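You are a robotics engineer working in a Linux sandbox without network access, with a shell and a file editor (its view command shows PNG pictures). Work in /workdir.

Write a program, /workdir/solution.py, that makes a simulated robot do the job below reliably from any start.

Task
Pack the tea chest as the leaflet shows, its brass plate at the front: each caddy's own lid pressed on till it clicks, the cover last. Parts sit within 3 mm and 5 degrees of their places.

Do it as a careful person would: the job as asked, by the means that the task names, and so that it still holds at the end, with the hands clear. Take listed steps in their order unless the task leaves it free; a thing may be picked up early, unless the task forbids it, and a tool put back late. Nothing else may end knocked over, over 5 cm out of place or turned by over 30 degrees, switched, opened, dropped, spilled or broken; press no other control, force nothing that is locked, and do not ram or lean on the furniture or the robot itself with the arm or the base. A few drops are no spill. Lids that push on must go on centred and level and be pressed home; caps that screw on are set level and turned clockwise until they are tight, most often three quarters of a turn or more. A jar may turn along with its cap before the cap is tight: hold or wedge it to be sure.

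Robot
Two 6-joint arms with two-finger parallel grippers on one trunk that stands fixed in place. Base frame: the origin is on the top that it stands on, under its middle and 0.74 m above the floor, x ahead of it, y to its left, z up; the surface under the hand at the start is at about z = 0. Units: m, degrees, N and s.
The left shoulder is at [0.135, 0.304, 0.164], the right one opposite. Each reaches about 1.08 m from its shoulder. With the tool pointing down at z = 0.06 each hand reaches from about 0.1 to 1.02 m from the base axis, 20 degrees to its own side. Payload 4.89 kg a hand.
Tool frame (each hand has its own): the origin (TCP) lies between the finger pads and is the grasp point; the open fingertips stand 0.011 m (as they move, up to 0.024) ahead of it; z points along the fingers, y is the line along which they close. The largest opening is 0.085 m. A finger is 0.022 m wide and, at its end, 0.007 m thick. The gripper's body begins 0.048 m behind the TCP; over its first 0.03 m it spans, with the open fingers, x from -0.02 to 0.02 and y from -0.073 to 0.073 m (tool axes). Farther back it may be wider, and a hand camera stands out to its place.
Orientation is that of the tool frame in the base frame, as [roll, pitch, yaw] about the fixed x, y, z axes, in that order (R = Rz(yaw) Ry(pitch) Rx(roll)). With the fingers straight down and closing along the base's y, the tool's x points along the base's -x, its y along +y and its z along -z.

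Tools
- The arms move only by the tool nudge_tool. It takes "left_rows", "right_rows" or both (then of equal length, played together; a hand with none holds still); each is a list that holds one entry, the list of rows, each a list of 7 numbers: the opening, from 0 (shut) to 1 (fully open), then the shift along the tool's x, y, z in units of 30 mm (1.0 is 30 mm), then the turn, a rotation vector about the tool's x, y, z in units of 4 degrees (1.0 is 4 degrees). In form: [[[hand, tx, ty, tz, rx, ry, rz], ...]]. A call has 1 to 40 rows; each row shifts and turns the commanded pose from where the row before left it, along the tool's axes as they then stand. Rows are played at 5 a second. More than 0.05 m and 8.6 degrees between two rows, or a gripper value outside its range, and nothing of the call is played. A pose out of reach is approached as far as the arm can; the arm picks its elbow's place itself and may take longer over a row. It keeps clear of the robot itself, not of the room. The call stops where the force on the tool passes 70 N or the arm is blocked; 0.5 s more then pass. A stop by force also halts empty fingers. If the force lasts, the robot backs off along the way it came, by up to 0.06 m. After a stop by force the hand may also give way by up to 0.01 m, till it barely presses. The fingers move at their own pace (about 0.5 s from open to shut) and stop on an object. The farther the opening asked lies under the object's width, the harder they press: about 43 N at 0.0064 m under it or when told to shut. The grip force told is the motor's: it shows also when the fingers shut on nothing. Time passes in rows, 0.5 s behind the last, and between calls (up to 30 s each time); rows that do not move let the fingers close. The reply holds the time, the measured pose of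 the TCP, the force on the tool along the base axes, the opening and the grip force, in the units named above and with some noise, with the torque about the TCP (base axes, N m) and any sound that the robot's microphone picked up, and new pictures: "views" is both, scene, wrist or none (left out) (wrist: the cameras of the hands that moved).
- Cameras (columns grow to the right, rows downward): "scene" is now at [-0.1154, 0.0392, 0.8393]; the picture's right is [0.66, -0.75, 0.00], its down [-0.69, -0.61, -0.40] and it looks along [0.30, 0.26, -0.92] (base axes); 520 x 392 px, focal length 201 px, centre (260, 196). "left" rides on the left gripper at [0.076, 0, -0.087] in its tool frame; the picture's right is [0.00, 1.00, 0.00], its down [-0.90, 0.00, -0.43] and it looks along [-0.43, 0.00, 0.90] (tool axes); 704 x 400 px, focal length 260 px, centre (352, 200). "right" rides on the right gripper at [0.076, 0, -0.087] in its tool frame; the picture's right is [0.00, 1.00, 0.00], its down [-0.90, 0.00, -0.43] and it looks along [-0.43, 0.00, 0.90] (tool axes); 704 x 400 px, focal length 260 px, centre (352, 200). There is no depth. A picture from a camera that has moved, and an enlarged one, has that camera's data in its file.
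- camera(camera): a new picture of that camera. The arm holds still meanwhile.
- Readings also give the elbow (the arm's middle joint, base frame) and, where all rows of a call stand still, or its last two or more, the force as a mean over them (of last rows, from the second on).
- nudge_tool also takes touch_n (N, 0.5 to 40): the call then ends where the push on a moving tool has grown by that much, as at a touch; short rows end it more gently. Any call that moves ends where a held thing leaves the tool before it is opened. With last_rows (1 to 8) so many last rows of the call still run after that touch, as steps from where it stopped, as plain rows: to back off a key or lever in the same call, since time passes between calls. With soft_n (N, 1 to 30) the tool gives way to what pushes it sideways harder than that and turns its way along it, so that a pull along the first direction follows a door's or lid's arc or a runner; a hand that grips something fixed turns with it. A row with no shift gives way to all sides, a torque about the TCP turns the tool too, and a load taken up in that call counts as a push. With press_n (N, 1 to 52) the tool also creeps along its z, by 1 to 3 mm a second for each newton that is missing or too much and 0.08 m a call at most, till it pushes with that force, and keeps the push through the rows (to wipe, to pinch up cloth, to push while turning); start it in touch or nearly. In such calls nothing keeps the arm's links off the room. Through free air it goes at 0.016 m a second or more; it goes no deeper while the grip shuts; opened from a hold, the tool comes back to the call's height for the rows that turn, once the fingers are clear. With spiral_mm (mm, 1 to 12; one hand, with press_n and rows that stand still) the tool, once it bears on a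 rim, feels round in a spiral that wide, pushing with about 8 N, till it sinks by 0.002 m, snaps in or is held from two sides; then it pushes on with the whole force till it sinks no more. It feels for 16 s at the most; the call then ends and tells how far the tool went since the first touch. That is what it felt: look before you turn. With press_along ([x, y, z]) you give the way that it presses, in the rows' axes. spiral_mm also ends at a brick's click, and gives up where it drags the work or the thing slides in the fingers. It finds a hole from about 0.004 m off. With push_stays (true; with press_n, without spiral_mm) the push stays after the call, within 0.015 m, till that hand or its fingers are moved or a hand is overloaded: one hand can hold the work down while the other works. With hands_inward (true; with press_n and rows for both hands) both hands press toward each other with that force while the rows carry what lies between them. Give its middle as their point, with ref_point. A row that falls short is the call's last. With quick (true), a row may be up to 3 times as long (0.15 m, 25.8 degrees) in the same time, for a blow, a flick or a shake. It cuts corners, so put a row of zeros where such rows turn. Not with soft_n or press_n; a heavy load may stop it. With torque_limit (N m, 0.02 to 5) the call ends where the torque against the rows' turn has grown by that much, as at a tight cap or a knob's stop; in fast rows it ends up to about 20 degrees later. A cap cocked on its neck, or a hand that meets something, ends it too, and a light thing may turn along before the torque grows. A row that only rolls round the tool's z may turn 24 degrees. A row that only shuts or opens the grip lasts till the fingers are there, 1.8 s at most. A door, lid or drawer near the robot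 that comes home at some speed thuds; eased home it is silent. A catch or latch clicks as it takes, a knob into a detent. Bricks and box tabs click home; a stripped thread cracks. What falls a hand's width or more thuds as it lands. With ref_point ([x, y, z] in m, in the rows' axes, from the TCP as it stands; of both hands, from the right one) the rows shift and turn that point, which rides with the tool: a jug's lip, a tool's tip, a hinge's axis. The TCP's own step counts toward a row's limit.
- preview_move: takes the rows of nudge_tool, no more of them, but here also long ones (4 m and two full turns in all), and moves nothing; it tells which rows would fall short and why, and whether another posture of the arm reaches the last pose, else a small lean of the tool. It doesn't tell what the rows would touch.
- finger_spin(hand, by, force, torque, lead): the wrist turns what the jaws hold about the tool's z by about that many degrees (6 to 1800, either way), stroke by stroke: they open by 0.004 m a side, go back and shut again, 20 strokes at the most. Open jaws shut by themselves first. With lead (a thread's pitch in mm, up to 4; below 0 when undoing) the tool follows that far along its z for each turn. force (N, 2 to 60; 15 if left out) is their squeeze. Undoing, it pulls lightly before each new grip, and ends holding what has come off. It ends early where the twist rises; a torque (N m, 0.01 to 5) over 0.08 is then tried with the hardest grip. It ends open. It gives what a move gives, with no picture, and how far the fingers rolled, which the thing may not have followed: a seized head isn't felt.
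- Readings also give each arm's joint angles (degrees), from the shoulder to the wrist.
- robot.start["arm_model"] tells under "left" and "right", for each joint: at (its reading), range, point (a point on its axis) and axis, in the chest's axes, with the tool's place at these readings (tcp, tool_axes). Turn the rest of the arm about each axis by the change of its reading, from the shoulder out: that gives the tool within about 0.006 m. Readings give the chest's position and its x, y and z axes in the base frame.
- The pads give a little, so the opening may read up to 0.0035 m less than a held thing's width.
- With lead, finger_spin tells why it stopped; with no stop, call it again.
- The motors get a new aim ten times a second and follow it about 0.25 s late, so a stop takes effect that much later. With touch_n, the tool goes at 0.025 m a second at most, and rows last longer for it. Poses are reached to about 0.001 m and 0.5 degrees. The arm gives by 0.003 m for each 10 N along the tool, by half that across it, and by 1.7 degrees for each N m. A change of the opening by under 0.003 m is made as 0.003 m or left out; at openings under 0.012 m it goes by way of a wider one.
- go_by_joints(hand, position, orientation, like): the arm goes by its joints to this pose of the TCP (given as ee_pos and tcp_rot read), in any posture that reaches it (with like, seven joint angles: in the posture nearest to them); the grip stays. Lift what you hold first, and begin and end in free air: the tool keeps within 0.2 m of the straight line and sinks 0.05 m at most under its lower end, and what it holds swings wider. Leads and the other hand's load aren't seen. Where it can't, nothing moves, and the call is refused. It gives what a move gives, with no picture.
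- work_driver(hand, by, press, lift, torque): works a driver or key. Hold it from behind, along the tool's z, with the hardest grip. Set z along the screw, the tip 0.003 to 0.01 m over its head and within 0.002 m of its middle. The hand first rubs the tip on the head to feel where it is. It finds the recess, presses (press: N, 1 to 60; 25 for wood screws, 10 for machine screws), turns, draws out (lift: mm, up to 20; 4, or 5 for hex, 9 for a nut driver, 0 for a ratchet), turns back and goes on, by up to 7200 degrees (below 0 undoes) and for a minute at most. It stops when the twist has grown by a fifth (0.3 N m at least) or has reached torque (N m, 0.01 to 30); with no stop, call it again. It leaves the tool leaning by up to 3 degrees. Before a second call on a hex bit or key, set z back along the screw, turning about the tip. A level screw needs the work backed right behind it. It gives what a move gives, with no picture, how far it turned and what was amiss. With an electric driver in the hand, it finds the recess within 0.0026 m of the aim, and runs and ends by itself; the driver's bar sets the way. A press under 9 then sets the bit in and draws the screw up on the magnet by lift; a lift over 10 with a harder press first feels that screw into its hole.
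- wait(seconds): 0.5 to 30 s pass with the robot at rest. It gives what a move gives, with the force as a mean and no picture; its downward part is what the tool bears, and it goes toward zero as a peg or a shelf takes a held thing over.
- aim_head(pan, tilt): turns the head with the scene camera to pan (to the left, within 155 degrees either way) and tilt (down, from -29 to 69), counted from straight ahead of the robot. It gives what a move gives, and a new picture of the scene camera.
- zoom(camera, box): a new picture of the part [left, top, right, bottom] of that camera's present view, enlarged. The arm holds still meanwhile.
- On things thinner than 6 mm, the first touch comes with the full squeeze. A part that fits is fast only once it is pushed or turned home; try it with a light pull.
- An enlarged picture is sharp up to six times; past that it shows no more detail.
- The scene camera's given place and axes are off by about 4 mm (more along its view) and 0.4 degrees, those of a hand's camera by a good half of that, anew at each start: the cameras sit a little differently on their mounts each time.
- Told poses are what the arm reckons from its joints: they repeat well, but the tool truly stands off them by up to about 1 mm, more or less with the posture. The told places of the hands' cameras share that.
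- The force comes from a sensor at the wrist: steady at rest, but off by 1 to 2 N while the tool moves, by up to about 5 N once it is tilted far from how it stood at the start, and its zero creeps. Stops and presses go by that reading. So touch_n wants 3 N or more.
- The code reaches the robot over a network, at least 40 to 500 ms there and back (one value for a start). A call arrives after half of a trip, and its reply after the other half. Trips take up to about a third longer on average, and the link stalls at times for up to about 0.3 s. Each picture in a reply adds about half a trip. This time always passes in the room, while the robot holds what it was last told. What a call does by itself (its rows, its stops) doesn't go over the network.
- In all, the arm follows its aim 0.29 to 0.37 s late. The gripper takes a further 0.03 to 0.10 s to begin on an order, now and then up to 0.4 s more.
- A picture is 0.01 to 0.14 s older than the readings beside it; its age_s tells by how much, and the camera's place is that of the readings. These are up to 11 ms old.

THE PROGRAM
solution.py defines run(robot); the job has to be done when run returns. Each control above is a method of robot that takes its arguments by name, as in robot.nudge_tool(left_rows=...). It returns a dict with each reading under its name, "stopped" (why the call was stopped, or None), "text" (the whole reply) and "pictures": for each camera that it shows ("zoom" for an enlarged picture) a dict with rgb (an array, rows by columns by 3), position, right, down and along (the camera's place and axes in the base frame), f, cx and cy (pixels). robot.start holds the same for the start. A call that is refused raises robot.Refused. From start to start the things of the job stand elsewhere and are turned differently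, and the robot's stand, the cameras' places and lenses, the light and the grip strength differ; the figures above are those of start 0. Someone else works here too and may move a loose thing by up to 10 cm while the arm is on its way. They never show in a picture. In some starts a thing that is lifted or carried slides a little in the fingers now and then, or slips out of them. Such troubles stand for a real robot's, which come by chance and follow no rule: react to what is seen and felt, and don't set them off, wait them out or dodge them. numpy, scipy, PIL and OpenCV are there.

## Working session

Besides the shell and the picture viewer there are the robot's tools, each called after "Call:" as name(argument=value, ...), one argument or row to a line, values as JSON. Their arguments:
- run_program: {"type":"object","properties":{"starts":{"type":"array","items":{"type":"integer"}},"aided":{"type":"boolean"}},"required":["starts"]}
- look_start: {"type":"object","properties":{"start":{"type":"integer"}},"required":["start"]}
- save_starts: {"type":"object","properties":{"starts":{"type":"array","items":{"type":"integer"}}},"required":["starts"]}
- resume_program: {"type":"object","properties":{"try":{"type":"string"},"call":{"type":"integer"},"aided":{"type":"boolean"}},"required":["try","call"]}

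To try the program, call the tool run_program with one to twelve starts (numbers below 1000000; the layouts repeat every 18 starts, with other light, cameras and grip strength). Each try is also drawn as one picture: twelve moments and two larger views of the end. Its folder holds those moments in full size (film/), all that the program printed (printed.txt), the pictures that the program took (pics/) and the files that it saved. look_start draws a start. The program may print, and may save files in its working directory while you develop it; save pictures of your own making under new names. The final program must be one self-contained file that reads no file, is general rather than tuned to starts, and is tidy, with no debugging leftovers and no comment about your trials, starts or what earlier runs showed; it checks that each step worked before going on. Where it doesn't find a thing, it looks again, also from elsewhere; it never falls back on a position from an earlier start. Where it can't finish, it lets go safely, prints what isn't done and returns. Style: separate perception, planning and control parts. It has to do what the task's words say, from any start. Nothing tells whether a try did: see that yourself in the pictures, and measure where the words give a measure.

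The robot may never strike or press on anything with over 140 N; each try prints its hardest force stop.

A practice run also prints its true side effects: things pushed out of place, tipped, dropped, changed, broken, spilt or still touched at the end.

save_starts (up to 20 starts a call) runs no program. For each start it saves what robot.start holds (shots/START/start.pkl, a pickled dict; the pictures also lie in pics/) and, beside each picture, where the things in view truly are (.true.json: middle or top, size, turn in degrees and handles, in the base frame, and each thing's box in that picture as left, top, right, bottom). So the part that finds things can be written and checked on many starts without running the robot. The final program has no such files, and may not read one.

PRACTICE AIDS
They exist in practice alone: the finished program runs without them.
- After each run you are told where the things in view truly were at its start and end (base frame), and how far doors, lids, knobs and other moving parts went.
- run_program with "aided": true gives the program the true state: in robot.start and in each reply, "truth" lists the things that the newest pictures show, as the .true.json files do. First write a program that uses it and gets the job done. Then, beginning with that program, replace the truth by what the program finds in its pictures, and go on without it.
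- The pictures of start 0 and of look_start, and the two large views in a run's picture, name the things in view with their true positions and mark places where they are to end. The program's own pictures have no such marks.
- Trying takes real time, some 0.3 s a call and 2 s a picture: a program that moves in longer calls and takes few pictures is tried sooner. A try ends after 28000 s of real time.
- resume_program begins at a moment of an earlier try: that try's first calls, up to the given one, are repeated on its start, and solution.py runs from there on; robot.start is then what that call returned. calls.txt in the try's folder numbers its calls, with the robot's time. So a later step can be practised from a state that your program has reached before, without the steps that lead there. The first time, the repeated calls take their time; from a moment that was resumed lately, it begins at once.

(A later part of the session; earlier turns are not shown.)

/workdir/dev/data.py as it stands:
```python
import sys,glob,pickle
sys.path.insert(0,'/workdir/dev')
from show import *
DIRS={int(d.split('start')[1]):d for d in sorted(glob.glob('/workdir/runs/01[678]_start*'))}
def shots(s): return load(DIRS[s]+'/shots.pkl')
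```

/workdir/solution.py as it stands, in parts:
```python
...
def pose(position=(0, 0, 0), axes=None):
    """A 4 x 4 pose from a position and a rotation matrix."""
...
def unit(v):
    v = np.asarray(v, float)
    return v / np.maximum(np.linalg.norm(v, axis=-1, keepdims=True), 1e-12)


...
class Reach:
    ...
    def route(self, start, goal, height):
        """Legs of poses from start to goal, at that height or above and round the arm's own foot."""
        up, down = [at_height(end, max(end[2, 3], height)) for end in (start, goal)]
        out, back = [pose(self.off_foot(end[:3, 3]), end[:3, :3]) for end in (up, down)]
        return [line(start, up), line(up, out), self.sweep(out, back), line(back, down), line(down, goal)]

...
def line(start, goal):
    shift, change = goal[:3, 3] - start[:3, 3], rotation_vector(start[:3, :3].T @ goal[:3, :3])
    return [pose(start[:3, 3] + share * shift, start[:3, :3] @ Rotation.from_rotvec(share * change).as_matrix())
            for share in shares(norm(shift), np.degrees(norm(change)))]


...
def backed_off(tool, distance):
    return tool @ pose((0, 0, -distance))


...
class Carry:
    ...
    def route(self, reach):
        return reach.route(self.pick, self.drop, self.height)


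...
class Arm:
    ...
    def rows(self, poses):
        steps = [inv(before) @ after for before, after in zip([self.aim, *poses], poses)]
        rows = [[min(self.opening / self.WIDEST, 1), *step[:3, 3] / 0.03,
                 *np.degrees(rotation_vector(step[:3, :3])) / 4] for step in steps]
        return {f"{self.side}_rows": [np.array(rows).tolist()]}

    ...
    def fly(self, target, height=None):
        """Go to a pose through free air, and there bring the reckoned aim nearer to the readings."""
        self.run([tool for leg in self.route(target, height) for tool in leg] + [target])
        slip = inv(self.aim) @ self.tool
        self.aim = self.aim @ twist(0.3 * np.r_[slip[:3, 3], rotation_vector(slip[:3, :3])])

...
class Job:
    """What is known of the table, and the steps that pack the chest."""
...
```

```bash
cd /workdir; sed -n 1,300p src/70_job.py
```

```text
# ---------------------------------------------------------------- the job

SURVEY_HEIGHT = 0.36
ABOVE_FINGERS = (138, 0, 566, 243)      # the part of a hand's picture that the fingers leave free
ATTEMPTS = 10       # at each step of the job
MOVES = 7           # of things in one attempt


@dataclass
class Move:
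    """An arm's carry of a thing to a seat, which is given in the axes of a named base or of the table."""
    name: str
    arm: Arm
    carry: Carry
    base: str | None
    seat: np.ndarray
    in_hand: np.ndarray = None      # the thing's pose in the tool's axes, once it is held
    tries: int = 0


class Job:
    """What is known of the table, and the steps that pack the chest."""

    def __init__(self, robot):
        self.arms = [Arm(robot, "left"), Arm(robot, "right")]
        self.refused = robot.Refused
        self.things = {}
        self.astray = {}        # for each thing that is not where it was, the stations left to look from
        self.failed_picks = []
        self.move = None        # the one whose thing is in a hand
        self.labels_read = set()
        self.packed = set()     # let go of in the chest
        self.home = set()       # and felt or heard to be right down

    # ------------------------------------------------------------ the arms

    def other(self, arm):
        return self.arms[arm is self.arms[0]]

    def arms_for(self, *points):
        """The arms that may work at these points, the better suited first.

        Once the cover is on the arms don't change over: a shoulder could sweep against its knob.
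        """
        def trouble(arm):
            distances = [arm.reach.distance(point) for point in points]
            shooing = self.other(arm).reach.station_clear_of(points) > max(self.other(arm).station, 1)
            return (sum(max(0.27 - d, d - 0.84, 0) for d in distances)
                    + 0.02 * (arm is not self.arm) + 0.04 * shooing + 0.3 * arm.holds())

        arms = [self.arm] if "cover" in self.packed else sorted(self.arms, key=trouble)
        return [arm for arm in arms if all(0.11 < arm.reach.distance(point) < 0.97 for point in points)]

    def take(self, arm, *points):
        """Make an arm the working one, with the other one out of its way."""
        self.other(arm).park(self.other(arm).reach.station_clear_of(points))
        arm.come_back()
        self.arm = arm

    def visit(self, arm, tools, most=12):
        """Fly to each of these poses that the arm can reach, giving up after so many that it cannot."""
        for tool in tools:
            if room(hand_at(tool, arm.WIDEST), self.obstacles(arm)) < 0.008 or any(
                    room(thing, [arm.reach.shoulder(tool)]) < 0.003 for thing in self.others()):
                continue
            if not arm.holds():
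                arm.opening = arm.WIDEST
            if arm.try_to_fly(tool):
                yield tool
            elif (most := most - 1) == 0:
                return

    def views_from_all_sides(self, arm, thing, yaw=0.0, detail=None, framing=CLOSE):
        """Pictures of a thing from ever new sides, none of them edge-on to the detail that matters."""
        taken = []
        fresh = (tool for tool in viewpoints(arm.reach, thing.middle, yaw, framing)
                 if all(abs(wrap(yaw_of(tool) - before)) > 55 for before in taken)
                 and not edge_on(apply(tool, HAND_CAMERA[:3, 3]), detail or thing))
        for tool in self.visit(arm, fresh):
            taken.append(yaw_of(tool))
            yield arm.look_at(thing) if framing is CLOSE else arm.picture(ABOVE_FINGERS)

    def calibrate(self, arm):
        """Learn once how this arm's camera sits on its mount, from pictures of the chest."""
        chest = self.things["chest"]
        if arm.mount_error is not None or arm.reach.distance(chest.place) > 0.97:
            return
        self.take(arm, chest.place)
        views = list(islice(self.views_from_all_sides(arm, chest), 3))
        found = mount_error_from(views, chest, self.others("chest"))
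        if found is None:
            self.lose("chest")
        arm.mount_error = found[0]
        self.note("chest", found[1])

    # ------------------------------------------------------------ knowing where things are

    def others(self, *names):
        return [thing for name, thing in self.things.items() if name not in names]

    def pose_of(self, name):
        return self.things[name].pose if name else np.eye(4)

    def obstacles(self, arm, but=None, points=()):
        """The things on the table, and the other arm's shoulder once it has made room at these points."""
        idle = self.other(arm)
        station = max(idle.station, idle.reach.station_clear_of(points))
        return [*self.others(but), idle.reach.shoulder(idle.reach.parked(station))]

    def note(self, name, thing):
        """Keep a thing's new pose. What is packed moves with the chest."""
        if name == "chest":
            change = thing.pose @ inv(self.things[name].pose)
            for packed in self.packed:
                self.things[packed] = self.things[packed].at(change @ self.things[packed].pose)
            for arm in self.arms:
                arm.reach.backdrop = thing.place[0] + LEAFLETS_BEHIND_CHEST
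        self.things[name] = thing
        for arm in self.arms:
            arm.travel_height = max(TRAVEL_HEIGHT, *(other.points[:, 2].max() + 0.045 for other in self.others()))

    def survey(self, spot, yaw):
        """A wide picture from high above a spot, in a list that is empty if no arm gets there."""
        tool = hand_pose((*spot, SURVEY_HEIGHT), yaw)
        for arm in self.arms_for(tool[:3, 3]):
            self.take(arm, tool[:3, 3])
            for _ in self.visit(arm, [tool]):
                return [arm.picture(ABOVE_FINGERS)]
        return []

    def search(self, names, near=None):
        """Look over the table until all these things are found, first round a point if one is given."""
        stations = [] if near is None else [(near[:2], yaw) for yaw in (0, 70, -70)]
        census, found = Census(names, self.others(*names)), {}
        stations += [(spot, yaw) for yaw in (0, 70) for spot in SURVEY_SPOTS]
        for visited, (spot, yaw) in enumerate(stations):
            if len(found) == len(names) and (near is not None or visited >= MAIN_SPOTS):
                break
            for view in self.survey(spot, yaw):
                census.add(view)
            found = census.identify()
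        for name, thing in found.items():
            before = self.things.setdefault(name, thing)
            turned = wrap(yaw_of(thing.pose) - yaw_of(before.pose), 180)
            self.note(name, thing.at(upright(*thing.place, yaw_of(before.pose) + turned)))
            self.labels_read.discard(name)
        if len(found) < len(names):
            raise Setback("not found: " + ", ".join(name for name in names if name not in found))

    def mislay(self, name):
        """Note that a thing has to be looked for."""
        self.astray.setdefault(name, search_stations(self.things[name], self.things["chest"]))
        self.labels_read.discard(name)

    def lose(self, name):
        """Begin the step anew, for a thing is not where it was."""
        self.mislay(name)
        raise Setback(f"the {name} was not where it had been")

    def find_astray(self):
        """Find what has fallen or was moved, and also the neighbours that have gone with it."""
        for name in sorted(self.astray, key=lambda name: name != "chest"):
            if self.things[name].kind in (CHEST, FULL_RACK):
                self.search([name], self.things[name].place)
            else:
                missing = []
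                if not any(self.locate(name, *station, missing) for station in self.astray[name]):
                    raise Setback(f"the {name} is nowhere to be seen")
                for neighbour in list(missing):
                    self.locate(neighbour, self.things[neighbour], 0, [])
            del self.astray[name]

    def locate(self, name, guess, yaw, missing):
        """Look for a thing in any attitude round a guess, from afar and then from near; tell if it was found.

        The names of other things that the last pictures show to be out of place are left in missing.
        """
        for framing, radius in ((WIDE, 0.2), (CLOSE, 0.05)):
            views = list(islice(self.views_of(guess, yaw, framing=framing), 3))
            missing[:] = [other for other in self.loose_in(views) if other != name and not self.refit(views, other, 3)]
            guess = len(views) > 1 and find_anyhow(views, guess, paint_of(name), radius, self.others(name, *missing))
            if not guess:
                return False
        if guess.support < 0.65:
            return False
        self.note(name, guess)
        self.labels_read.discard(name)
        missing[:] = [other for other in missing if not self.refit(views, other, 3)]
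        return True

    def loose_in(self, views):
        """The names of the loose, standing things that two of these pictures show."""
        return [name for name, thing in self.things.items() if name not in ("chest", "rack", *self.packed) and thing.stands
                and sum(view.shows(thing.points).mean() > 0.8 for view in views) > 1]

    def refit(self, views, name, leeway, along=None, rise=0.0):
        """Bring a thing's pose up to date from pictures, and tell whether it was there.

        It may have moved so many mm across, along and upward.
        """
        thing = self.things[name]
        loose = looseness(leeway, leeway if along is None else along, rise, yaw=0 if thing.kind in ROUND else leeway / 2)
        fitted = fit(views, thing, loose, self.others(name), thing.pose if thing.stands else pose(thing.middle))
        there = fitted is not None and fitted.support > LEAST_SUPPORT[thing.kind]
        if there:
            self.note(name, fitted)
        return there

    def views_of(self, thing, yaw=0.0, detail=None, framing=CLOSE, also=()):
        """Pictures of a thing from one side after another, by whichever arm can take them.

        None is edge-on to the detail that matters. An arm that can also work at further points goes first.
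        """
        for arm in dict.fromkeys([*self.arms_for(thing.middle, *also), *self.arms_for(thing.middle)]):
            self.calibrate(arm)
            self.take(arm, thing.middle)
            yield from self.views_from_all_sides(arm, thing, yaw, detail, framing)

    def find_front(self):
        """Turn the chest's own axes so that its brass plate is at their front."""
        for half_turn in (0, 180):
            self.note("chest", self.things["chest"].at(self.pose_of("chest") @ upright(0, 0, 0, half_turn)))
            view = next(self.views_of(Thing(PLATE, self.pose_of("chest")), yaw_of(self.pose_of("chest"))), None)
            if view and shows_plate(view, self.things["chest"]):
                return
        raise Setback("the brass plate was not seen")

    def sort_out_rack(self):
        """Tell the dividers in the rack apart."""
        for view in islice(self.views_of(self.things["rack"], yaw_of(self.pose_of("rack"))), 3):
            found = dividers_in_rack(view, self.others("rack"))
            if found:
                self.things.update(zip(("rack", *(part.name for part in LEAFLET[:3])), found))
                return
        self.lose("rack")

    def examine(self, name):
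        """Look closely at a standing thing: its place, its colour and a caddy's label."""
        thing, seen_from = self.things[name], []
        facing = yaw_of(thing.pose) if thing.kind in DIVIDERS else 0
        for earlier, view in enumerate(islice(self.views_of(thing, facing, also=[self.things["chest"].place]), 4)):
            if self.refit([view], name, 4):
                if thing.kind in ROUND and not seen_from:
                    self.check_colour(view, name)
                seen_from.append(unit(view.eye - self.things[name].place))
                if thing.kind is not CADDY or name in self.labels_read or self.read_label(view, name):
                    return
            elif earlier and not seen_from:
                break
        if not seen_from:
            self.lose(name)
        blank_side = np.degrees(np.arctan2(*np.sum(seen_from, axis=0)[1::-1]))
        self.things[name] = self.things[name].at(upright(*self.things[name].place, blank_side))

    def check_colour(self, view, name):
        thing = self.things[name]
        thing.misfits = (thing.misfits + colour_misfits(view, thing)) / 2
        loose = {key: other for key, other in self.things.items() if other.kind is thing.kind and key not in self.packed}
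        self.things.update(renamed_by_paint(loose))
        self.labels_read -= {key for key in loose if self.things[key] is not loose[key]}
        if self.things[name] is not thing:
            raise Setback("that one has another colour")

    def read_label(self, view, name):
        caddy = self.things[name]
        yaw = label_yaw(view, caddy, self.others(name))
        if yaw is not None:
            self.things[name] = caddy.at(upright(*caddy.place, yaw))
            self.labels_read.add(name)
        return yaw is not None

    # ------------------------------------------------------------ moving things

    def plan(self, name, base, seats, grips):
        """A move that takes a thing to one of these seats, or None."""
        thing, base_pose = self.things[name], self.pose_of(base)
        goals = [base_pose @ seat for seat in seats]
        points = [thing.middle, *(goal[:3, 3] for goal in goals[:1])]
        for arm in self.arms_for(*points):
            obstacles = self.obstacles(arm, name, points)
            for carry in islice(carries(arm.reach, thing, goals, grips, obstacles, self.failed_picks), 40):
                self.calibrate(arm)
                self.take(arm, *points)
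                if arm.can_follow(arm.route(carry.pick) + carry.route(arm.reach)):
                    return Move(name, arm, carry, base, inv(base_pose) @ carry.goal)
        return None

    def plan_to_seat(self, part):
        if not self.things[part.name].stands or (part.kind is CADDY and part.name not in self.labels_read):
            return None
        base = part.name.replace("lid", "caddy") if part.kind is LID else "chest"
        seat = upright(0, 0, 0.05) if part.kind is LID else part.seat
        seats = [seat @ upright(0, 0, 0, yaw) for yaw in same_looking_turns(part.kind)]
        return self.plan(part.name, base, seats, GRIPS[part.kind])

    def plan_twin_to_seat(self, part):
        """The short dividers are alike: where the first has fallen, the second may take its place."""
```

```bash
cd /workdir; sed -n 300,600p src/70_job.py
```

```text
        """The short dividers are alike: where the first has fallen, the second may take its place."""
        names = [name for name, thing in self.things.items() if thing.kind is SHORT and name not in self.packed]
        if part.name not in names or len(names) < 2 or self.things[part.name].stands:
            return None
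        twins = [self.things[name] for name in names]
        self.things.update(zip(names, twins[::-1]))
        move = self.plan_to_seat(part)
        if not move:
            self.things.update(zip(names, twins))
        return move

    def plan_to_rack(self, name, attitudes):
        """A move that stands a divider in a free slot; on end only if it can be set upright from there."""
        divider, rack, others = self.things[name], self.things["rack"], self.others(name, "rack")
        upright_goals = [rack.pose @ seat for seat in seats_in_rack(divider, UPRIGHT, rack, others)]

        def leads_on(stop):
            return norm(stop.points - divider.points, axis=1).max() > 0.02 and (attitudes is not ON_END or any(
                any(carries(arm.reach, stop, upright_goals, spare_grips(stop.kind), [rack, *others])) for arm in self.arms))

        seats = [seat for seat in seats_in_rack(divider, attitudes, rack, others) if leads_on(divider.at(rack.pose @ seat))]
        return self.plan(name, "rack", seats, spare_grips(divider.kind))

    def plan_to_table(self, name, attitudes, keep_off=()):
        """A move that takes a thing to bare table where it is easier to get at, or None."""
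        thing = self.things[name]
        chest, seats = self.things["chest"], seats_on_table(thing, attitudes)
        nearest = [min((arm.reach for arm in self.arms), key=lambda reach: abs(reach.distance(point) - 0.55))
                   for point in (thing.place, chest.place)]
        views, tried = [], []
        for patch in islice(free_patches(thing, seats, chest, nearest, [*self.others(name), *keep_off]), 600):
            if any(apart(patch.pose, before) < 0.05 for before in tried):
                continue
            if not any(view.frames(footprint(patch)).all() for view in views):
                views += self.survey(patch.place[:2] + (0.05, 0), 0)
            if any(is_bare(view, patch, self.others()) for view in views):
                tried.append(patch.pose)
                goals = [patch.pose @ seat for seat in seats]
                move = (thing.stands and self.plan(name, None, goals, GRIPS[thing.kind])
                        or self.plan(name, None, goals, spare_grips(thing.kind)))
                if move or len(tried) == 4:
                    return move
        return None

    def options(self, part):
        """Moves for a part, the better first: to its seat, nearer to standing free, or of what is in its way."""
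        name, thing = part.name, self.things[part.name]
        yield self.plan_to_seat(part)
        yield self.plan_twin_to_seat(part)
        if can_be_gripped(thing, self.others(name)):
            if thing.kind in DIVIDERS:
                for attitudes in [UPRIGHT] if thing.stands else [UPRIGHT, ON_END, UPSIDE_DOWN]:
                    yield self.plan_to_rack(name, attitudes)
            else:
                yield self.plan_to_table(name, UPRIGHT)
            if not thing.stands and thing.kind is not COVER:
                yield self.plan_to_table(name, ON_SIDE)
        space = working_space(thing)
        crowding = {key: room(other, [space]) for key, other in self.things.items()
                    if other.kind in (*ROUND, COVER) and key not in (name, *self.packed)}
        for neighbour in sorted(crowding, key=crowding.get):
            if crowding[neighbour] < 0.01:
                yield self.plan_to_table(neighbour, UPRIGHT, keep_off=[space])

    def grasp(self, move):
        """Close the fingers on a thing, after a last look from just above it."""
        name, arm, grip = move.name, move.arm, move.carry.grip
        arm.opening = grip.opening
        near = backed_off(move.carry.pick, 0.045)
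        arm.fly(at_height(near, max(near[2, 3], 0.105)))
        thing = self.things[name]
        seen_edge_on = thing.kind in DIVIDERS and thing.stands
        if not self.refit([arm.look_at(thing)], name, 2, along=0.3 if seen_edge_on else None):
            self.lose(name)
        move.carry = replace(move.carry, thing=self.things[name])
        near = backed_off(move.carry.pick, 0.045)
        try:
            arm.go(at_height(near, arm.aim[2, 3]))
            arm.go(near, touch_n=6)
            arm.close_on(move.carry.pick, grip)
        except Setback:
            self.failed_picks.append(move.carry.pick)
            self.mislay(name)
            arm.let_go(grip.opening)
            raise
        move.in_hand = centred_between_fingers(inv(arm.tool) @ self.pose_of(name) @ grip.righting, grip)
        self.move = move

    def fetch(self, part):
        """Take a part in hand for its seat or, if no arm can carry it there, begin a detour."""
        if not self.things[part.name].stands:
            self.mislay(part.name)
        self.find_astray()
        if self.things[part.name].stands:
            self.examine(part.name)
        move = next(filter(None, self.options(part)), None)
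        if not move:
            self.mislay(part.name)
            raise Setback("no arm can carry it")
        self.grasp(move)

    def goal(self):
        return self.pose_of(self.move.base) @ self.move.seat

    def bring_over(self):
        """Carry the load to where the camera sees both it and its goal, and measure both there."""
        move, goal = self.move, self.goal()
        arm, name, height = move.arm, move.name, move.carry.height
        arm.rise(height)
        self.take(arm, goal[:3, 3])
        above = at_height(goal @ move.carry.grip.tool, height + 0.015)
        ahead = shifted(above, *(-0.035 * unit(above[:2, 0])))
        if not any(arm.try_to_fly(tool, height) for tool in (ahead, above) if np.isfinite(arm.reach.strain(tool))):
            raise Setback("its goal is out of reach")
        thing = self.things[name].at(arm.tool @ move.in_hand)
        view = arm.look_at(thing, self.things[move.base] if move.base else thing.at(goal))
        held = fit_held(view, thing, arm.tool)
        if held is None:
            raise Setback(f"the {name} was not seen in the hand")
        self.things[name], move.in_hand = held, inv(arm.tool) @ held.pose
        if move.base and not self.refit([view], move.base, 2, rise=0.7 * (move.base == "chest")) and move.base != "rack":
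            self.lose("chest")

    def set_down(self, goal, rims=()):
        """Lower the load to a goal and let go of it. Tell how far above the goal it came to rest."""
        move, arm = self.move, self.move.arm
        arm.go(at_height(goal @ inv(move.in_hand), arm.aim[2, 3]))
        arm.sounds = ""
        height = Feeler(arm, self.things[move.name].kind, move.in_hand, goal).lower(rims)
        self.release(goal)
        return height

    def release(self, resting_pose):
        move, arm = self.move, self.move.arm
        self.note(move.name, self.things[move.name].at(resting_pose))
        self.move = None
        arm.follow(line(arm.aim, at_height(arm.aim, arm.tool[2, 3] - 0.0005)))
        arm.let_go(move.carry.grip.release_opening)

    def deliver(self):
        """Take the load to its goal. After two failures it goes back, to be gripped afresh."""
        move = self.move
        kind = move.carry.thing.kind
        move.tries += 1
        if move.tries > 2:
            self.put_back()
            return
        self.bring_over()
        height = self.set_down(self.goal(), {None: (), "rack": (BARS,)}.get(move.base, RIMS[kind]))
        if move.base not in (None, "rack"):
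            self.packed.add(move.name)
            if move.arm.heard_click() or (kind is not LID and height < SEATED_WITHIN) or kind is CADDY:
                self.home.add(move.name)

    def put_back(self):
        move, arm = self.move, self.move.arm
        origin = move.carry.thing
        self.failed_picks.append(move.carry.pick)
        self.take(arm, origin.middle)
        arm.fly(at_height(origin.pose @ inv(move.in_hand), move.carry.height), move.carry.height)
        self.leave(origin.pose, (BARS,) if origin.kind in DIVIDERS and origin.stands else ())
        self.mislay(move.name)

    def leave(self, goal, rims=()):
        """Set the load down, and let go of it even if it comes to rest short of its goal."""
        try:
            self.set_down(goal, rims)
        except Setback:
            if not (self.move and self.move.arm.holds()):
                raise
            self.release(self.move.arm.tool @ self.move.in_hand)

    def press_home(self, part):
        """Press a lid until it clicks, or push another part down until its top is where it belongs."""
        thing = self.things[part.name]
        top = apply(thing.pose, (0, 0, part.kind.points[:, 2].max()))
        for arm in self.arms_for(top):
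            self.take(arm, top)
            for tool in pressing_poses(arm.reach, top, yaw_of(arm.tool))[:12]:
                lift = 0.02 if part.kind is LID else 0.035
                if arm.try_to_fly(shifted(tool, dz=lift), tool[2, 3] + lift):
                    height = press_down(arm, tool, (15, 25, 35, 45, 52) if part.kind is LID else (10,))
                    arm.rise()
                    if arm.heard_click() if part.kind is LID else height < SEATED_WITHIN:
                        self.home.add(part.name)
                        return
                    self.unpack(part)
                    raise Setback("it did not go home")
        raise Setback("no arm can press it")

    def unpack(self, part):
        self.packed.discard(part.name)
        self.home.discard(part.name)
        self.mislay(part.name)

    def centre(self, part):
        """Shift a caddy to the middle of its cell, by its lid if it has one."""
        thing = self.things[part.name]
        seat = pose(part.seat[:3, 3], (inv(self.pose_of("chest")) @ thing.pose)[:3, :3])
        move = self.plan(part.name, "chest", [seat], GRIPS[part.kind])
        if not move:
            raise Setback("no arm can centre it")
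        self.grasp(move)
        move.arm.rise(move.arm.aim[2, 3] + 0.003)
        self.leave(self.goal())

    def offset_from_seat(self, part):
        """How far a packed part lies from its seat, as seen from the first side that shows it; None if none does."""
        for view in islice(self.views_of(self.things["chest"], 30, self.things[part.name]), 3):
            if part.kind is COVER or self.refit([view], "chest", 2, rise=0.7):
                seat = self.things["chest"].pose @ part.seat
                self.things[part.name] = self.things[part.name].at(at_height(self.things[part.name].pose, seat[2, 3]))
                if self.refit([view], part.name, 1.5, along=0 if part.kind in DIVIDERS else None):
                    return apart(self.things[part.name].pose, seat)
        return None

    def check_seated(self, part):
        for tolerance in (0.0018, 0.0022, 0.0026):
            offset = self.offset_from_seat(part)
            if offset is not None and offset < (tolerance if part.kind in ROUND else 0.0026):
                return
            if offset is None or part.kind not in ROUND:
                break
            self.centre(part)
        self.unpack(part)
        raise Setback("it was not seen in its seat")

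    # ------------------------------------------------------------ the whole job

    def take_stock(self):
        names = ["chest", "rack", *(part.name for part in LEAFLET if part.kind not in DIVIDERS)]
        self.search([name for name in names if name not in self.things])
        self.find_astray()
        self.find_front()
        self.sort_out_rack()

    def install(self, part):
        """Go on with a part from whatever state it is in, until it is seen in its seat."""
        for _ in range(MOVES):
            if not self.move and part.name not in self.packed:
                self.fetch(part)
            self.find_astray()
            if self.move:
                self.deliver()
        if part.name not in self.packed:
            raise Setback("it did not get to its seat")
        if part.name not in self.home:
            self.press_home(part)
        self.check_seated(part)

    def recover(self):
        """Bring the working hand up into free air, and note it if its load has slipped out."""
        move = self.move
        if move and not move.arm.holds():
            slipped = move.arm.tool @ move.in_hand
            beneath = [place for place in (move.carry.thing.pose, self.goal()) if apart(place, slipped) < 0.01]
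            self.things[move.name] = self.things[move.name].at([*beneath, upright(*slipped[:2, 3])][0])
            self.mislay(move.name)
            self.move = None
        for arm in self.arms:
            arm.rise(self.move.carry.height if self.move and arm is move.arm else None)

    def persist(self, title, step, *arguments):
        """Try a step until it works, and tell whether it did."""
        for _ in range(ATTEMPTS):
            try:
                self.recover()
                step(*arguments)
                return True
            except (Setback, self.refused) as setback:
                print(f"{title}: {setback}")
        return False

    def withdraw(self):
        if self.move:
            self.put_back()
        self.arm.opening = Arm.WIDEST
        self.arm.rise(0.3)

    def pack(self):
        """Follow the leaflet, with a second look at the lids before the cover hides them."""
        lids = [part for part in LEAFLET if part.kind is LID]
        steps = [*LEAFLET[:-1], *lids, LEAFLET[-1]]
        if self.persist("taking stock", self.take_stock):
            while steps and self.persist(steps[0].name, self.install, steps[0]):
                del steps[0]
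        self.persist("withdrawing", self.withdraw)
        if steps:
            print("Not done:", ", ".join(part.name for part in LEAFLET if part in steps))
        else:
            print("The tea chest is packed.")


def run(robot):
    Job(robot).pack()
```

```bash
cd /workdir; cat dev/build.sh dev/mkdrop.sh dev/hook.py dev/sub.py dev/t_any.py dev/lg.sh | cut -c1-220; ls dev
```

```text
#!/bin/bash
cd /workdir; cat src/*.py > solution.py; [ "$1" = dev ] && cat dev/hook.py >> solution.py; python3 -m py_compile solution.py && wc -l solution.py
#!/bin/bash
cd /workdir; dev/build.sh dev; cat dev/hook_drop.py >> solution.py; echo "$1" >> solution.py; python3 -m py_compile solution.py


# ======== dev hook ========
import pickle as _pk, traceback as _tb, time as _time
np.set_printoptions(precision=1, suppress=True, linewidth=200)
_LOG = open('log.txt', 'w'); _S = dict(t=0, n=0, pics=0, truth=None, job=None); _SHOTS = []; _T = {}
def _log(*a):
    print(f"[{_S['n']} {_S['t']:.0f}s]", *a, file=_LOG, flush=True)
class _Robot:
    def __init__(s, r): s.r = r; s.start = r.start; s.Refused = r.Refused
    def __getattr__(s, name):
        f = getattr(s.r, name)
        def call(**k):
            t0, s0 = _time.time(), _S['t']; r = f(**k); _S['n'] += 1; _S['t'] = r.get('time') or _S['t']
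            a = _T.setdefault(name + ('/short' if name == 'nudge_tool' and _S['t'] - s0 < 2.6 else ''), [0, 0, 0]); a[0] += 1; a[1] += _time.time() - t0; a[2] += _S['t'] - s0
            if r.get('pictures'): _S['truth'] = r.get('truth'); _S['pics'] += 1; _S['rgb'] = list(r['pictures'].values())[0]['rgb']
            if name == 'preview_move' and 'every row' not in r['text']: _log('   preview', list(k)[0][:1], r['text'][r['text'].find('(row'):][:70])
            if r.get('stopped') or r.get('heard'): _log('   stopped', str(r.get('stopped'))[:110], 'heard', r.get('heard'), 'gap', r.get('left_finger_gap'), r.get('right_finger_gap'))
            return r
        return call
def _p(T): return f"({T[0,3]*1000:.1f},{T[1,3]*1000:.1f},{T[2,3]*1000:.1f} y{yaw_of(T):.1f} t{min(tilt_of(T),180-tilt_of(T)):.1f})"
def _err(t):
    key = {'chest': 'tea chest', 'caddy': 'tea caddy', 'lid': 'caddy lid'}.get(t.kind.name, t.kind.name)
    c = [q for q in _S['truth'] or [] if key in q['name']]
    if not c: return ''
    q = min(c, key=lambda q: norm(q['centre'] - t.middle))
    return f"err{(t.middle - q['centre']) * 1000} dyaw {wrap(yaw_of(t.pose) - q['yaw'] - 90, 360 if t.kind is CADDY else 180):.1f} TILT {q['tilt']} {q['name'].split()[0]}"
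_fit = fit
def fit(view, thing, loose, others=(), pivot=None):
    import sys
    r = _fit(view, thing, loose, others, pivot); who = sys._getframe(1).f_code.co_name
    if who not in ('<listcomp>', '<genexpr>', 'find_all', 'dividers_in_rack', 'fit_freely', 'fit_level') and (len(view) == 1 or not r or r.support < .6):
        _log(f"  fit#{len(_SHOTS)-1}", who, thing.kind.name, r and f"{r.support:.2f} {_p(r.pose)} moved{(r.middle - thing.middle) * 1000} {_err(r)}")
        _SHOTS[-1]['fits'].append((thing.kind.name, thing.pose, loose, pivot, r and r.pose, [(o.kind.name, o.pose) for o in others]))
    return r
_fa = find_anyhow
def find_anyhow(views, lost, paint, radius, known):
    r = _fa(views, lost, paint, radius, known)
    _log('  ANYHOW', lost.kind.name, radius, 'round', np.round(lost.middle * 1000), r and f"s{r.support:.2f} at {r.middle * 1000} tilt {tilt_of(r.pose):.0f} {_err(r)}")
    _SHOTS[-1]['anyhow'] = (len(views), lost.kind.name, lost.pose, paint, radius, [(o.kind.name, o.pose) for o in known], r and r.pose)
    return r
_picture = Arm.picture
def _pic(s, box):
    v = _picture(s, box)
    _SHOTS.append(dict(jpg=cv2.imencode('.jpg', _S['rgb'][..., ::-1], [cv2.IMWRITE_JPEG_QUALITY, 97, cv2.IMWRITE_JPEG_SAMPLING_FACTOR, cv2.IMWRITE_JPEG_SAMPLING_FACTOR_444])[1] if len(_SHOTS) < 230 else None, packed=set(
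                       things={n: (t.kind.name, t.pose) for n, t in _S['job'].things.items()}))
    _log(f" picture#{len(_SHOTS)-1}", s.side, _p(s.tool), f"f{v.f:.0f}")
    return v
Arm.picture = _pic
_follow = Arm.follow
def _f(s, poses, **k):
    r = _follow(s, poses, **k)
    if len(poses) > 1 and poses[-1] is poses[-2] or k: _log('      at', _p(s.tool), 'aim', poses[-1][:3, 3] * 1000, 'F', s.force, 'M', np.round(s.torque * 100), *k.values())
    return r
Arm.follow = _f
def _wrap(name):
    f = getattr(Job, name)
    def g(s, *a, **k):
        _log(name, *[getattr(x, 'name', None) or getattr(x, 'side', None) or (x if isinstance(x, str) else '') for x in a])
        try: r = f(s, *a, **k)
        except Setback as e: _log('SETBACK', name, e); raise
        if name == 'plan' and r: _log('  ->', r.arm.side, 'pick', _p(r.carry.pick), 'drop', _p(r.carry.drop), 'w', r.carry.grip.width, 'open', round(r.carry.grip.opening, 3), 'G' * r.carry.grip.grounded, 'righting', roun
        if name == 'grasp': _log('  gap', a[0].arm.gap)
        if name in ('set_down', 'offset_from_seat'): _log('  =>', name, r and round(r * 1000, 1))
        if name == 'read_label': _log('  label', r, _err(s.things[a[1]]))
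        return r
    setattr(Job, name, g)
for _n in ('search', 'examine', 'plan', 'plan_to_table', 'locate', 'mislay', 'grasp', 'read_label', 'bring_over', 'check_seated', 'offset_from_seat', 'set_down', 'put_back', 'press_home', 'centre', 'install'):
    if hasattr(Job, _n): _wrap(_n)
_init = Job.__init__
def _i(s, robot): _S['job'] = s; _init(s, robot)
Job.__init__ = _i
_run = run
def run(robot):
    t0 = _time.time()
    try: _run(_Robot(robot))
    except SystemError: pass
    except Exception: _log(_tb.format_exc()); print(_tb.format_exc()[-200:])
    finally:
        _pk.dump(_SHOTS, open('log.pkl', 'wb'))
        _log({k: [round(x) for x in v] for k, v in _T.items()}); _log('END', sorted(_S['job'].home), f"real {_time.time()-t0:.0f} cpu {_time.process_time():.0f}")
        print(len(_S['job'].home), 'done', f"real {_time.time()-t0:.0f} cpu {_time.process_time():.0f} sim {_S['t']:.0f} calls {_S['n']} pics {_S['pics']}")
P,F,L,C,J,K,G,S=['/workdir/src/'+n+'.py' for n in ('40_perception','45_finding','50_planning','60_control','70_job','30_kit','10_geometry','20_shapes')]
def sub(f,a,b):
    s=open(f).read(); assert s.count(a)==1,(f,s.count(a),a); open(f,'w').write(s.replace(a,b))
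"""Replay recorded find_anyhow calls; python3 t_any.py 'list expr of case numbers' [v]"""
from runs import *
import sys,os
def cases(runs):
    out=[]
    for run in runs:
        for i,q in enumerate(runlog(run)):
            if 'anyhow' in q and q.get('jpg') is not None: out.append((run,i))
    return out
def setup(run,i):
    L=runlog(run); n,k,p,paint,rad,known,res=L[i]['anyhow']
    return [rview(q) for q in L[i-n+1:i+1]],Thing(KINDS[k],p),paint,rad,[Thing(KINDS[a],b) for a,b in known],res
def truths(run,i):
    """true middles of things of the lost kind that no known thing accounts for"""
    L=runlog(run); n,k,p,paint,rad,known,res=L[i]['anyhow']
    key={'caddy':'tea caddy','lid':'caddy lid'}.get(k,k); T=[]
    for q in L[i-n+1:i+1]:
        for t in q['truth'] or []:
            c=np.array(t['centre'])
            if key in t['name'] and all(norm(c-x[0])>.004 for x in T) and all(a!=k or norm(Thing(KINDS[a],b).middle-c)>.008 for a,b in known): T.append((c,t['tilt']))
    return T
def judge(r,T):
    if r is None: return 'none'
    for c,t in T:
        if norm(r.middle-c)<.0045: return 'ok' if abs(tilt_of(r.pose)-t)<9 else 'FLIP' if abs(180-tilt_of(r.pose)-t)<9 else 'TILT'
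    return 'near' if any(norm(r.middle-c)<.015 for c,t in T) else 'FALSE'
if __name__=='__main__':
    C=cases(sorted(os.path.basename(d) for d in glob.glob('/workdir/runs/03[34]_*')))
    from collections import Counter
    S=Counter()
    for n,(run,i) in enumerate(C):
        nn,k,p,paint,rad,known,res=runlog(run)[i]['anyhow']; T=truths(run,i); lost=Thing(KINDS[k],p)
        d=min([norm(c[:2]-lost.middle[:2]) for c,t in T],default=9)
        S[rad,k[:5],'in' if d<rad else 'out',judge(res is not None and lost.at(res) or None,T)]+=1
    print(len(C)); [print(k,v) for k,v in sorted(S.items())]
#!/bin/bash
# dev/lg.sh RUN [from-call] [lines]
grep -v "^\[[0-9]* [0-9]*s\]       at\|picture#\|SETBACK install\|\] install\|\] locate\|\] mislay\|\] examine\|\] grasp\|\] bring_over\|\] set_down\|\] check_seated\|\] offset_from\|\] plan \|preview" /workdir/runs/$1/l
backup
base0.py
build.sh
caddies.pkl
cal.pkl
col.pkl
collect.py
core.py
core0.py
data.py
drops.py
found.pkl
hook.py
hook_collect.py
hook_drop.py
hook_insert.py
keep
lg.sh
meas_chest.py
mk.sh
mkdrop.sh
p5.pkl
probes.py
run_collect.py
run_lid.py
run_phys.py
runloc.sh
runs.py
show.py
sub.py
t.py
t_any.py
t_bare.py
t_box.py
t_cal.py
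t_cal2.py
t_col.py
t_dims.py
t_feat.py
t_find.py
t_held2.py
t_lab0.py
t_loc.py
t_loc2.py
t_loc3.py
t_neg.py
t_paint.py
t_plan.py
t_plan2.py
t_plate2.py
t_push.py
t_refit.py
t_tint.py
```

```bash
cd /workdir; sed -i "s/if len(poses) > 1 and poses\[-1\] is poses\[-2\] or k:/if poses and (len(poses) > 1 and poses[-1] is poses[-2] or k):/" dev/hook.py
cp -r src dev/backup/src_034
cat > dev/run_hand.py <<'EOF'

def run(robot):
    job = Job(robot); L, R = job.arms
    out = open('log.txt', 'w')
    def P(*a): print(*a, file=out, flush=True)
    def tool(p, z, x):
        z = unit(z); x = unit(x); return pose(p, np.column_stack([x, np.cross(z, x), z]))
    def pv(arm, legs):
        poses = [t for leg in legs for t in leg[::-3][::-1]]
        t = robot.preview_move(**arm.rows(poses))['text']
        return 'ok' if 'every row' in t else t[:260].replace('\n', ' ')
    S = np.array([0.32, 0.0, 0.24])
    for ang in (45, 90):
      s, c = np.sin(np.radians(ang)), np.cos(np.radians(ang))
      for x1 in (-1, 1):
        L.opening = 0.044
        t1 = tool(S, (0, -s, -c), (x1, 0, 0))
        r = pv(L, L.route(t1, 0.26)); P('left', ang, x1, r)
        if r != 'ok': continue
        L.fly(t1, 0.26); P('joints', robot.wait(seconds=0.5)['left_joint angles'])
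        for x2, dx in product((-1, 1), (-0.07, -0.05, -0.03, 0, 0.03, 0.05, 0.07)):
            t2 = tool(S + (dx, 0, 0), (0, s, -c), (x2, 0, 0))
            R.opening = 0.02
            P('   right', x2, dx, pv(R, R.route(backed_off(t2, 0.08), 0.26) + [line(backed_off(t2, 0.08), t2)]))
        robot.camera(camera='scene')
EOF
cat src/*.py dev/run_hand.py > solution.py
```

```text
(no output)
```

Call:
run_program(
  starts=[3],
)

```text
start 3: the program ran to its end; ended at 19 s after 55 calls; force stops 0; side effects: none; picture: runs/035_start3/film.png
truly, at the start (base frame, m): long divider middle [0.287, 0.22, 0.026], turned -90.0 degrees; short divider middle [0.247, 0.22, 0.026], turned -90.0 degrees; short divider middle [0.207, 0.22, 0.026], turned -90.0 degrees; green tea caddy middle [0.292, -0.246, 0.03], turned -93.0 degrees; red tea caddy middle [0.114, -0.221, 0.03], turned -59.0 degrees; yellow tea caddy middle [0.293, -0.151, 0.03], turned -89.0 degrees; blue tea caddy middle [0.148, -0.084, 0.03], turned -125.0 degrees; white tea caddy middle [0.192, -0.337, 0.03], turned -92.0 degrees; black tea caddy middle [0.206, -0.162, 0.03], turned -106.0 degrees; chest cover middle [0.394, 0.247, 0.037], turned -82.0 degrees; green caddy lid middle [0.356, -0.374, 0.008], turned -74.0 degrees; red caddy lid middle [0.364, -0.178, 0.008], turned -91.0 degrees; yellow caddy lid middle [0.43, -0.1, 0.008], turned -98.0 degrees; blue caddy lid middle [0.366, -0.298, 0.008], turned -72.0 degrees; white caddy lid middle [0.442, -0.217, 0.008], turned -91.0 degrees; black caddy lid middle [0.403, 0.06, 0.008], turned -62.0 degrees
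truly, at the end (base frame, m): long divider middle [0.287, 0.22, 0.026], turned -90.0 degrees; short divider middle [0.247, 0.22, 0.026], turned -90.0 degrees; short divider middle [0.207, 0.22, 0.026], turned -90.0 degrees; green tea caddy middle [0.292, -0.246, 0.03], turned -93.0 degrees; red tea caddy middle [0.114, -0.221, 0.03], turned -59.0 degrees; yellow tea caddy middle [0.293, -0.151, 0.03], turned -89.0 degrees; blue tea caddy middle [0.148, -0.084, 0.03], turned -125.0 degrees; white tea caddy middle [0.192, -0.337, 0.03], turned -92.0 degrees; black tea caddy middle [0.206, -0.162, 0.03], turned -106.0 degrees; chest cover middle [0.394, 0.247, 0.037], turned -82.0 degrees; green caddy lid middle [0.356, -0.374, 0.008], turned -74.0 degrees; red caddy lid middle [0.364, -0.178, 0.008], turned -91.0 degrees; yellow caddy lid middle [0.43, -0.1, 0.008], turned -98.0 degrees; blue caddy lid middle [0.366, -0.298, 0.008], turned -72.0 degrees; white caddy lid middle [0.442, -0.217, 0.008], turned -91.0 degrees; black caddy lid middle [0.403, 0.06, 0.008], turned -62.0 degrees
```

```bash
cd /workdir; cut -c1-260 runs/035_start3/log.txt; ls runs/035_start3/pics
```

```text
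left 45 -1 ok
joints [22.0, -13.1, 0.0, 133.9, 141.1, 49.0, 29.4]
   right -1 -0.07 ok
   right -1 -0.05 ok
   right -1 -0.03 ok
   right -1 0 ok
   right -1 0.03 ok
   right -1 0.05 ok
   right -1 0.07 ok
   right 1 -0.07 ok
   right 1 -0.05 ok
   right 1 -0.03 ok
   right 1 0 ok
   right 1 0.03 ok
   right 1 0.05 ok
   right 1 0.07 ok
left 45 1 ok
joints [22.1, -13.0, 0.0, 134.1, 141.9, 49.3, -150.0]
   right -1 -0.07 ok
   right -1 -0.05 ok
   right -1 -0.03 ok
   right -1 0 ok
   right -1 0.03 ok
   right -1 0.05 ok
   right -1 0.07 ok
   right 1 -0.07 ok
   right 1 -0.05 ok
   right 1 -0.03 ok
   right 1 0 ok
   right 1 0.03 ok
   right 1 0.05 ok
   right 1 0.07 ok
left 90 -1 left hand would fall short: row 15, 16 (row 15: the arm can't take that pose from this posture; short by 0.0 m and 9.0 degrees; another posture of the arm reaches the last pose)
left 90 1 ok
joints [9.2, 31.2, 0.0, 139.6, 259.8, 9.4, -90.8]
   right -1 -0.07 ok
   right -1 -0.05 ok
   right -1 -0.03 ok
   right -1 0 ok
   right -1 0.03 ok
   right -1 0.05 ok
   right -1 0.07 ok
   right 1 -0.07 ok
   right 1 -0.05 ok
   right 1 -0.03 ok
   right 1 0 ok
   right 1 0.03 ok
   right 1 0.05 ok
   right 1 0.07 ok
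000_left.json
000_left.png
000_right.json
000_right.png
000_scene.json
000_scene.png
018_scene.json
018_scene.png
037_scene.json
037_scene.png
056_scene.json
056_scene.png
```

```bash
cd /workdir; cat dev/t_plan.py dev/runs.py dev/core.py dev/hook_drop.py | cut -c1-240; grep -h "\->" runs/03[0-4]_start{0,1,2,7,9,13,18,19,20,25,27,31,36,37,38,43,45,49}/log.txt 2>/dev/null | grep right | awk '{print $4,$5,$6,$7,$8,$9,$10,$11,$12}' | head -30
```

```text
import sys,glob,time,pickle
for f in sorted(glob.glob('/workdir/src/*.py')): exec(compile(open(f).read(),f,'exec'))
np.set_printoptions(precision=2,suppress=True,linewidth=170)
KINDS={k.name:k for k in (CHEST,PLATE,RACK,FULL_RACK,LONG,SHORT,CADDY,LID,COVER)}
class R:
    Refused=KeyError
    start={f'{s}_{k}':v for s,y in (('left',.3),('right',-.3)) for k,v in dict(ee_pos=[.5,y,.3],tcp_rot=[180,0,180],finger_gap=.085,wrist_force=[0,0,0],wrist_torque=[0,0,0]).items()}
class V:
    def frames(s,p): return np.ones(1,bool)
Arm.can_follow=lambda s,l:True
Job.calibrate=lambda s,a:None
def _take(s,arm,*p): s.other(arm).station=max(s.other(arm).station,s.other(arm).reach.station_clear_of(p)); arm.station=0; s.arm=arm
Job.take=_take; Job.examine=lambda s,n:s.labels_read.add(n); Job.survey=lambda s,*a:[V()]
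def is_bare(*a): return True
def mk(W,packed):
    j=Job(R()); j.things=dict(W); j.note('chest',j.things['chest']); j.packed=set(packed); return j
def lean(T): return f"{np.degrees(np.arcsin(T[2,0])):.0f}/{np.degrees(np.arcsin(T[2,1])):.0f}y{yaw_of(T):.0f}"
def solve(j,name,most=7):
    part=next(p for p in LEAFLET if p.name==name); out=[]
    for _ in range(most):
        if j.things[name].stands: j.labels_read.add(name)
        m=next(filter(None,j.options(part)),None)
        if not m: out.append('STUCK'); break
        g=j.pose_of(m.base)@m.seat; j.note(m.name,j.things[m.name].at(g))
        if m.base not in (None,'rack'): out.append('SEAT'); j.packed.add(name); break
        out.append(f"{m.arm.side[0]}:{'' if m.name==name else m.name+'>'}{m.base or 'tab'} t{tilt_of(g):.0f} w{m.carry.grip.width*1000:.0f}{'g'*m.carry.grip.grounded}{'R%.0f'%tilt_of(m.carry.grip.righting) if tilt_of(m.carry.grip.righting)>
    return out
if __name__=='__main__':
    RES={**pickle.load(open('keep/r1.pkl','rb')),**pickle.load(open('keep/r2.pkl','rb'))}
    for n in eval(sys.argv[1]):
        if n not in RES: continue
        name,p,W,packed=RES[n]; W={k:Thing(KINDS[a],b) for k,(a,b) in W.items()}
        part=next(q for q in LEAFLET if q.name==name); W[name]=Thing(part.kind,p)
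        if part.kind is LID: c=name.replace('lid','caddy'); W[c]=Thing(CADDY,W['chest'].pose@at_height(part.seat,FLOOR)); packed={*packed,c}
        t0=time.time(); print(n,name[:8],f"t{tilt_of(p):.0f} z{W[name].middle[2]*1000:.0f}",' | '.join(solve(j:=mk(W,packed),name)+(solve(j,'second short divider') if name[0]=='f' and 'second short divider' in W and not j.things['second sho
from core import *
KINDS={k.name:k for k in (CHEST,PLATE,RACK,FULL_RACK,LONG,SHORT,CADDY,LID,COVER)}
_C={}
def runlog(run):
    if run not in _C:
        d=glob.glob(f'/workdir/runs/{run}')[0]
        L=pickle.load(open(d+'/log.pkl','rb')); P=sorted(glob.glob(d+'/pics/*_zoom.png'),key=lambda p:int(p.split('/')[-1].split('_')[0]))
        for q,p in zip(L,P): q['file']=p
        _C[run]=L
    return _C[run]
def rview(q):
    rgb=(cv2.imdecode(q['jpg'],1) if q.get('jpg') is not None else cv2.imread(q['file']))[...,::-1].copy(); T=q['told']
    pic=dict(rgb=rgb,position=T[:3,3],right=T[:3,0],down=T[:3,1],along=T[:3,2],f=q['f'],cx=q['centre'][0]+.5,cy=q['centre'][1]+.5)
    v=View(pic,hand_at(q['tcp'],q['gap']),np.zeros(6) if q['err'] is None else q['err']); v.rgb=rgb
    return v
def rthings(q): return {n:Thing(KINDS[k],p) for n,(k,p) in q['things'].items() if k in KINDS}
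def show(items,cols=3,scale=0.8):
    sheet([rview(runlog(r)[i]).rgb for r,i in items],'/workdir/pics/a.png',cols,scale,[f"{r} #{i}" for r,i in items])
import sys,glob,time;sys.path.insert(0,'/workdir/dev')
for f in sorted(glob.glob('/workdir/src/[0-4]*.py')): exec(compile(open(f).read(),f,'exec'))
from data import DIRS,shots,load,sheet
import pickle
np.set_printoptions(precision=2,suppress=True,linewidth=170)
def mkview(q,err=None): return View(q,hand_at(q['tcp'],q['gap']),np.zeros(6) if err is None else err)
def truth(s,q=None):
    T=pickle.load(open(DIRS[s]+'/truth.pkl','rb')) if s!=17 else {}
    ts=list(T.values()) if T else [t for q2 in shots(s) for t in q2['truth']]
    D={t['name']+(str(t['centre'][0]) if 'short' in t['name'] else ''):t for t in ts}
    if q: D.update({t['name']+(str(t['centre'][0]) if 'short' in t['name'] else ''):t for t in q['truth']})
    W={}
    for n,t in D.items():
        k={'long':LONG,'short':SHORT}.get(n.split()[0]) or (CADDY if 'tea caddy' in n else LID if 'caddy lid' in n else COVER if 'cover' in n else None)
        if k: W[n]=Thing(k,upright(*t['centre'][:2],t['foot_top_z'][0],t['yaw']+90));W[n].colour=n.split()[0]
    x,y=W['long divider'].place[:2]
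    W['chest']=Thing(CHEST,upright(x,y-0.235));W['rack']=Thing(RACK,upright(x-0.04,y))
    return W
def overlay(v,things,k=2,others=()):
    im=cv2.resize(v.image.clip(0,255).astype('u1'),None,fx=k,fy=k,interpolation=cv2.INTER_CUBIC)
    for t in things:
        o=Outline(v,t,[x for x in (*things,*others) if x is not t],0.001)
        if len(o.points)==0: continue
        off,w=o.nearest_edges()
        for p,ww,d in zip(o.pixels,w,off): cv2.circle(im,tuple(np.rint(((p+.5)*k-.5)*8).astype(int)),8,(0,255,0) if ww>.5 and abs(d)<1.2 else (255,0,255),-1,cv2.LINE_AA,3)
    return im
def calib(S,W,side):
    vs=[mkview(q) for q in S if q['name'].startswith(side[0].upper()+'chest')]
    if len(vs)<2: return np.zeros(6),None
    return mount_error_from(vs,W['chest'],[t for n,t in W.items() if n!='chest'])


# ======== induced drops ========
_install = Job.install; _over = Job.bring_over; _DROPPED = set(); _rng = None
def _bring(job):
    global _rng
    _rng = _rng or np.random.default_rng(int(abs(job.things['chest'].place[0]) * 1e7))
    m = job.move; arm = m.arm; kind = m.carry.thing.kind
    key = m.name if m.base not in (None, 'rack') else None
    if key and key not in _DROPPED and not _DROPPED.add(key) and _rng.random() < _P.get(kind, 0) and len(_GONE) < _MOST:
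        _GONE.append(key)
        up = at_height(arm.aim, m.carry.height)
        poses = [at_height(arm.aim, z) for z in np.linspace(arm.aim[2, 3], m.carry.height, 4)[1:]] + [t for leg in arm.reach.route(up, at_height(m.carry.drop, m.carry.height + .015), m.carry.height) for t in leg]
        k = int(min(_rng.geometric(.2), len(poses))); poses = (poses + [poses[-1]] * 2)[:k + 2]
        rows = arm.rows(poses); rr = list(rows.values())[0][0]
        for r in rr[k:]: r[0] = (m.carry.grip.width + 0.008) / 0.085
        arm.read(arm.robot.nudge_tool(**rows)); arm.aim, arm.aim_known = arm.tool, False
        _log('DROP', m.name, k, 'of', len(poses)); print('DROP', m.name)
        arm.set_opening(0)
        raise Setback('induced drop')
    _over(job)
_GONE = []
Job.bring_over = _bring
def _inst(job, part):
    if part.kind not in _ONLY: raise SystemError
    _install(job, part)
Job.install = _inst
right pick (163.5,344.2,75.3 y124.9 t10.0) drop (260.3,440.4,83.2 y119.5 t10.0)
right pick (200.9,35.7,73.8 y15.5 t0.0) drop (258.0,385.5,81.6 y44.6 t0.0)
right pick (196.7,145.8,73.8 y-33.1 t0.0) drop (257.5,327.6,81.4 y-45.4 t0.0)
right pick (196.7,146.1,73.8 y-33.1 t0.0) drop (257.5,327.6,81.4 y-45.4 t0.0)
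right pick (108.6,195.8,73.8 y12.7 t0.0) drop (317.5,383.0,81.7 y-15.8 t0.0)
right pick (281.8,234.8,73.8 y-5.8 t0.0) drop (316.7,325.0,81.7 y-0.8 t0.0)
right pick (209.1,234.4,73.8 y2.1 t0.0) drop (260.3,441.8,81.7 y-15.8 t0.0)
right pick (227.0,48.7,73.8 y7.6 t0.0) drop (259.9,383.9,81.7 y-45.9 t0.0)
right pick (214.7,140.1,73.8 y12.9 t0.0) drop (258.9,325.9,81.7 y-0.9 t0.0)
right pick (212.8,140.3,73.8 y12.8 t0.1) drop (259.1,326.2,82.3 y-0.9 t0.0)
right pick (211.3,139.9,73.8 y12.7 t0.2) drop (259.4,327.7,82.0 y-1.0 t0.0)
right pick (211.6,140.1,73.8 y12.5 t0.3) drop (259.9,328.8,81.9 y-1.1 t0.0)
right pick (159.7,293.6,76.2 y-63.8 t20.0) drop (260.7,486.8,84.1 y-74.7 t20.0)
right pick (266.7,123.9,73.8 y-23.3 t0.0) drop (259.4,435.8,81.7 y-59.7 t0.0)
right pick (266.8,123.5,73.8 y-23.3 t0.0) drop (259.4,435.8,81.7 y-59.7 t0.0)
right pick (266.8,124.0,73.8 y-23.3 t0.0) drop (259.4,435.8,81.7 y-59.7 t0.0)
right pick (266.9,123.8,73.8 y-23.3 t0.0) drop (259.4,435.8,81.7 y-59.7 t0.0)
right pick (266.9,124.0,73.8 y-23.3 t0.0) drop (259.4,435.8,81.7 y-59.7 t0.0)
right pick (266.7,123.9,73.8 y-23.3 t0.0) drop (259.4,435.8,81.7 y-59.7 t0.0)
right pick (266.9,123.9,73.8 y-23.3 t0.0) drop (259.4,435.8,81.7 y-59.7 t0.0)
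left pick (235.7,676.3,47.2 y90.3 t20.0) drop (236.1,329.8,51.2 y-89.7 t20.0)
left pick (262.6,532.9,41.2 y34.7 t47.7) drop (225.8,640.5,91.0 y0.3 t30.0)
left pick (245.2,640.3,115.1 y-0.2 t29.6) drop (246.7,619.8,115.0 y0.3 t30.0)
left pick (245.7,620.9,115.0 y0.6 t29.6) drop (245.5,600.8,115.0 y0.2 t30.0)
left pick (243.7,601.5,115.3 y0.4 t29.0) drop (245.4,640.8,115.0 y0.3 t30.0)
left pick (245.8,640.1,115.1 y0.8 t30.1) drop (245.8,600.9,115.0 y0.3 t30.0)
left pick (279.0,398.4,109.8 y89.6 t59.8) drop (235.3,619.8,58.7 y90.3 t45.0)
left pick (288.1,341.7,77.2 y-85.9 t45.5) drop (245.5,620.6,115.0 y0.3 t30.0)
right pick (99.3,232.0,66.2 y-0.0 t0.0) drop (370.0,46.0,66.2 y-0.0 t0.0)
left pick (277.9,387.1,68.6 y87.2 t38.5) drop (249.5,600.7,80.3 y0.3 t60.0)
```

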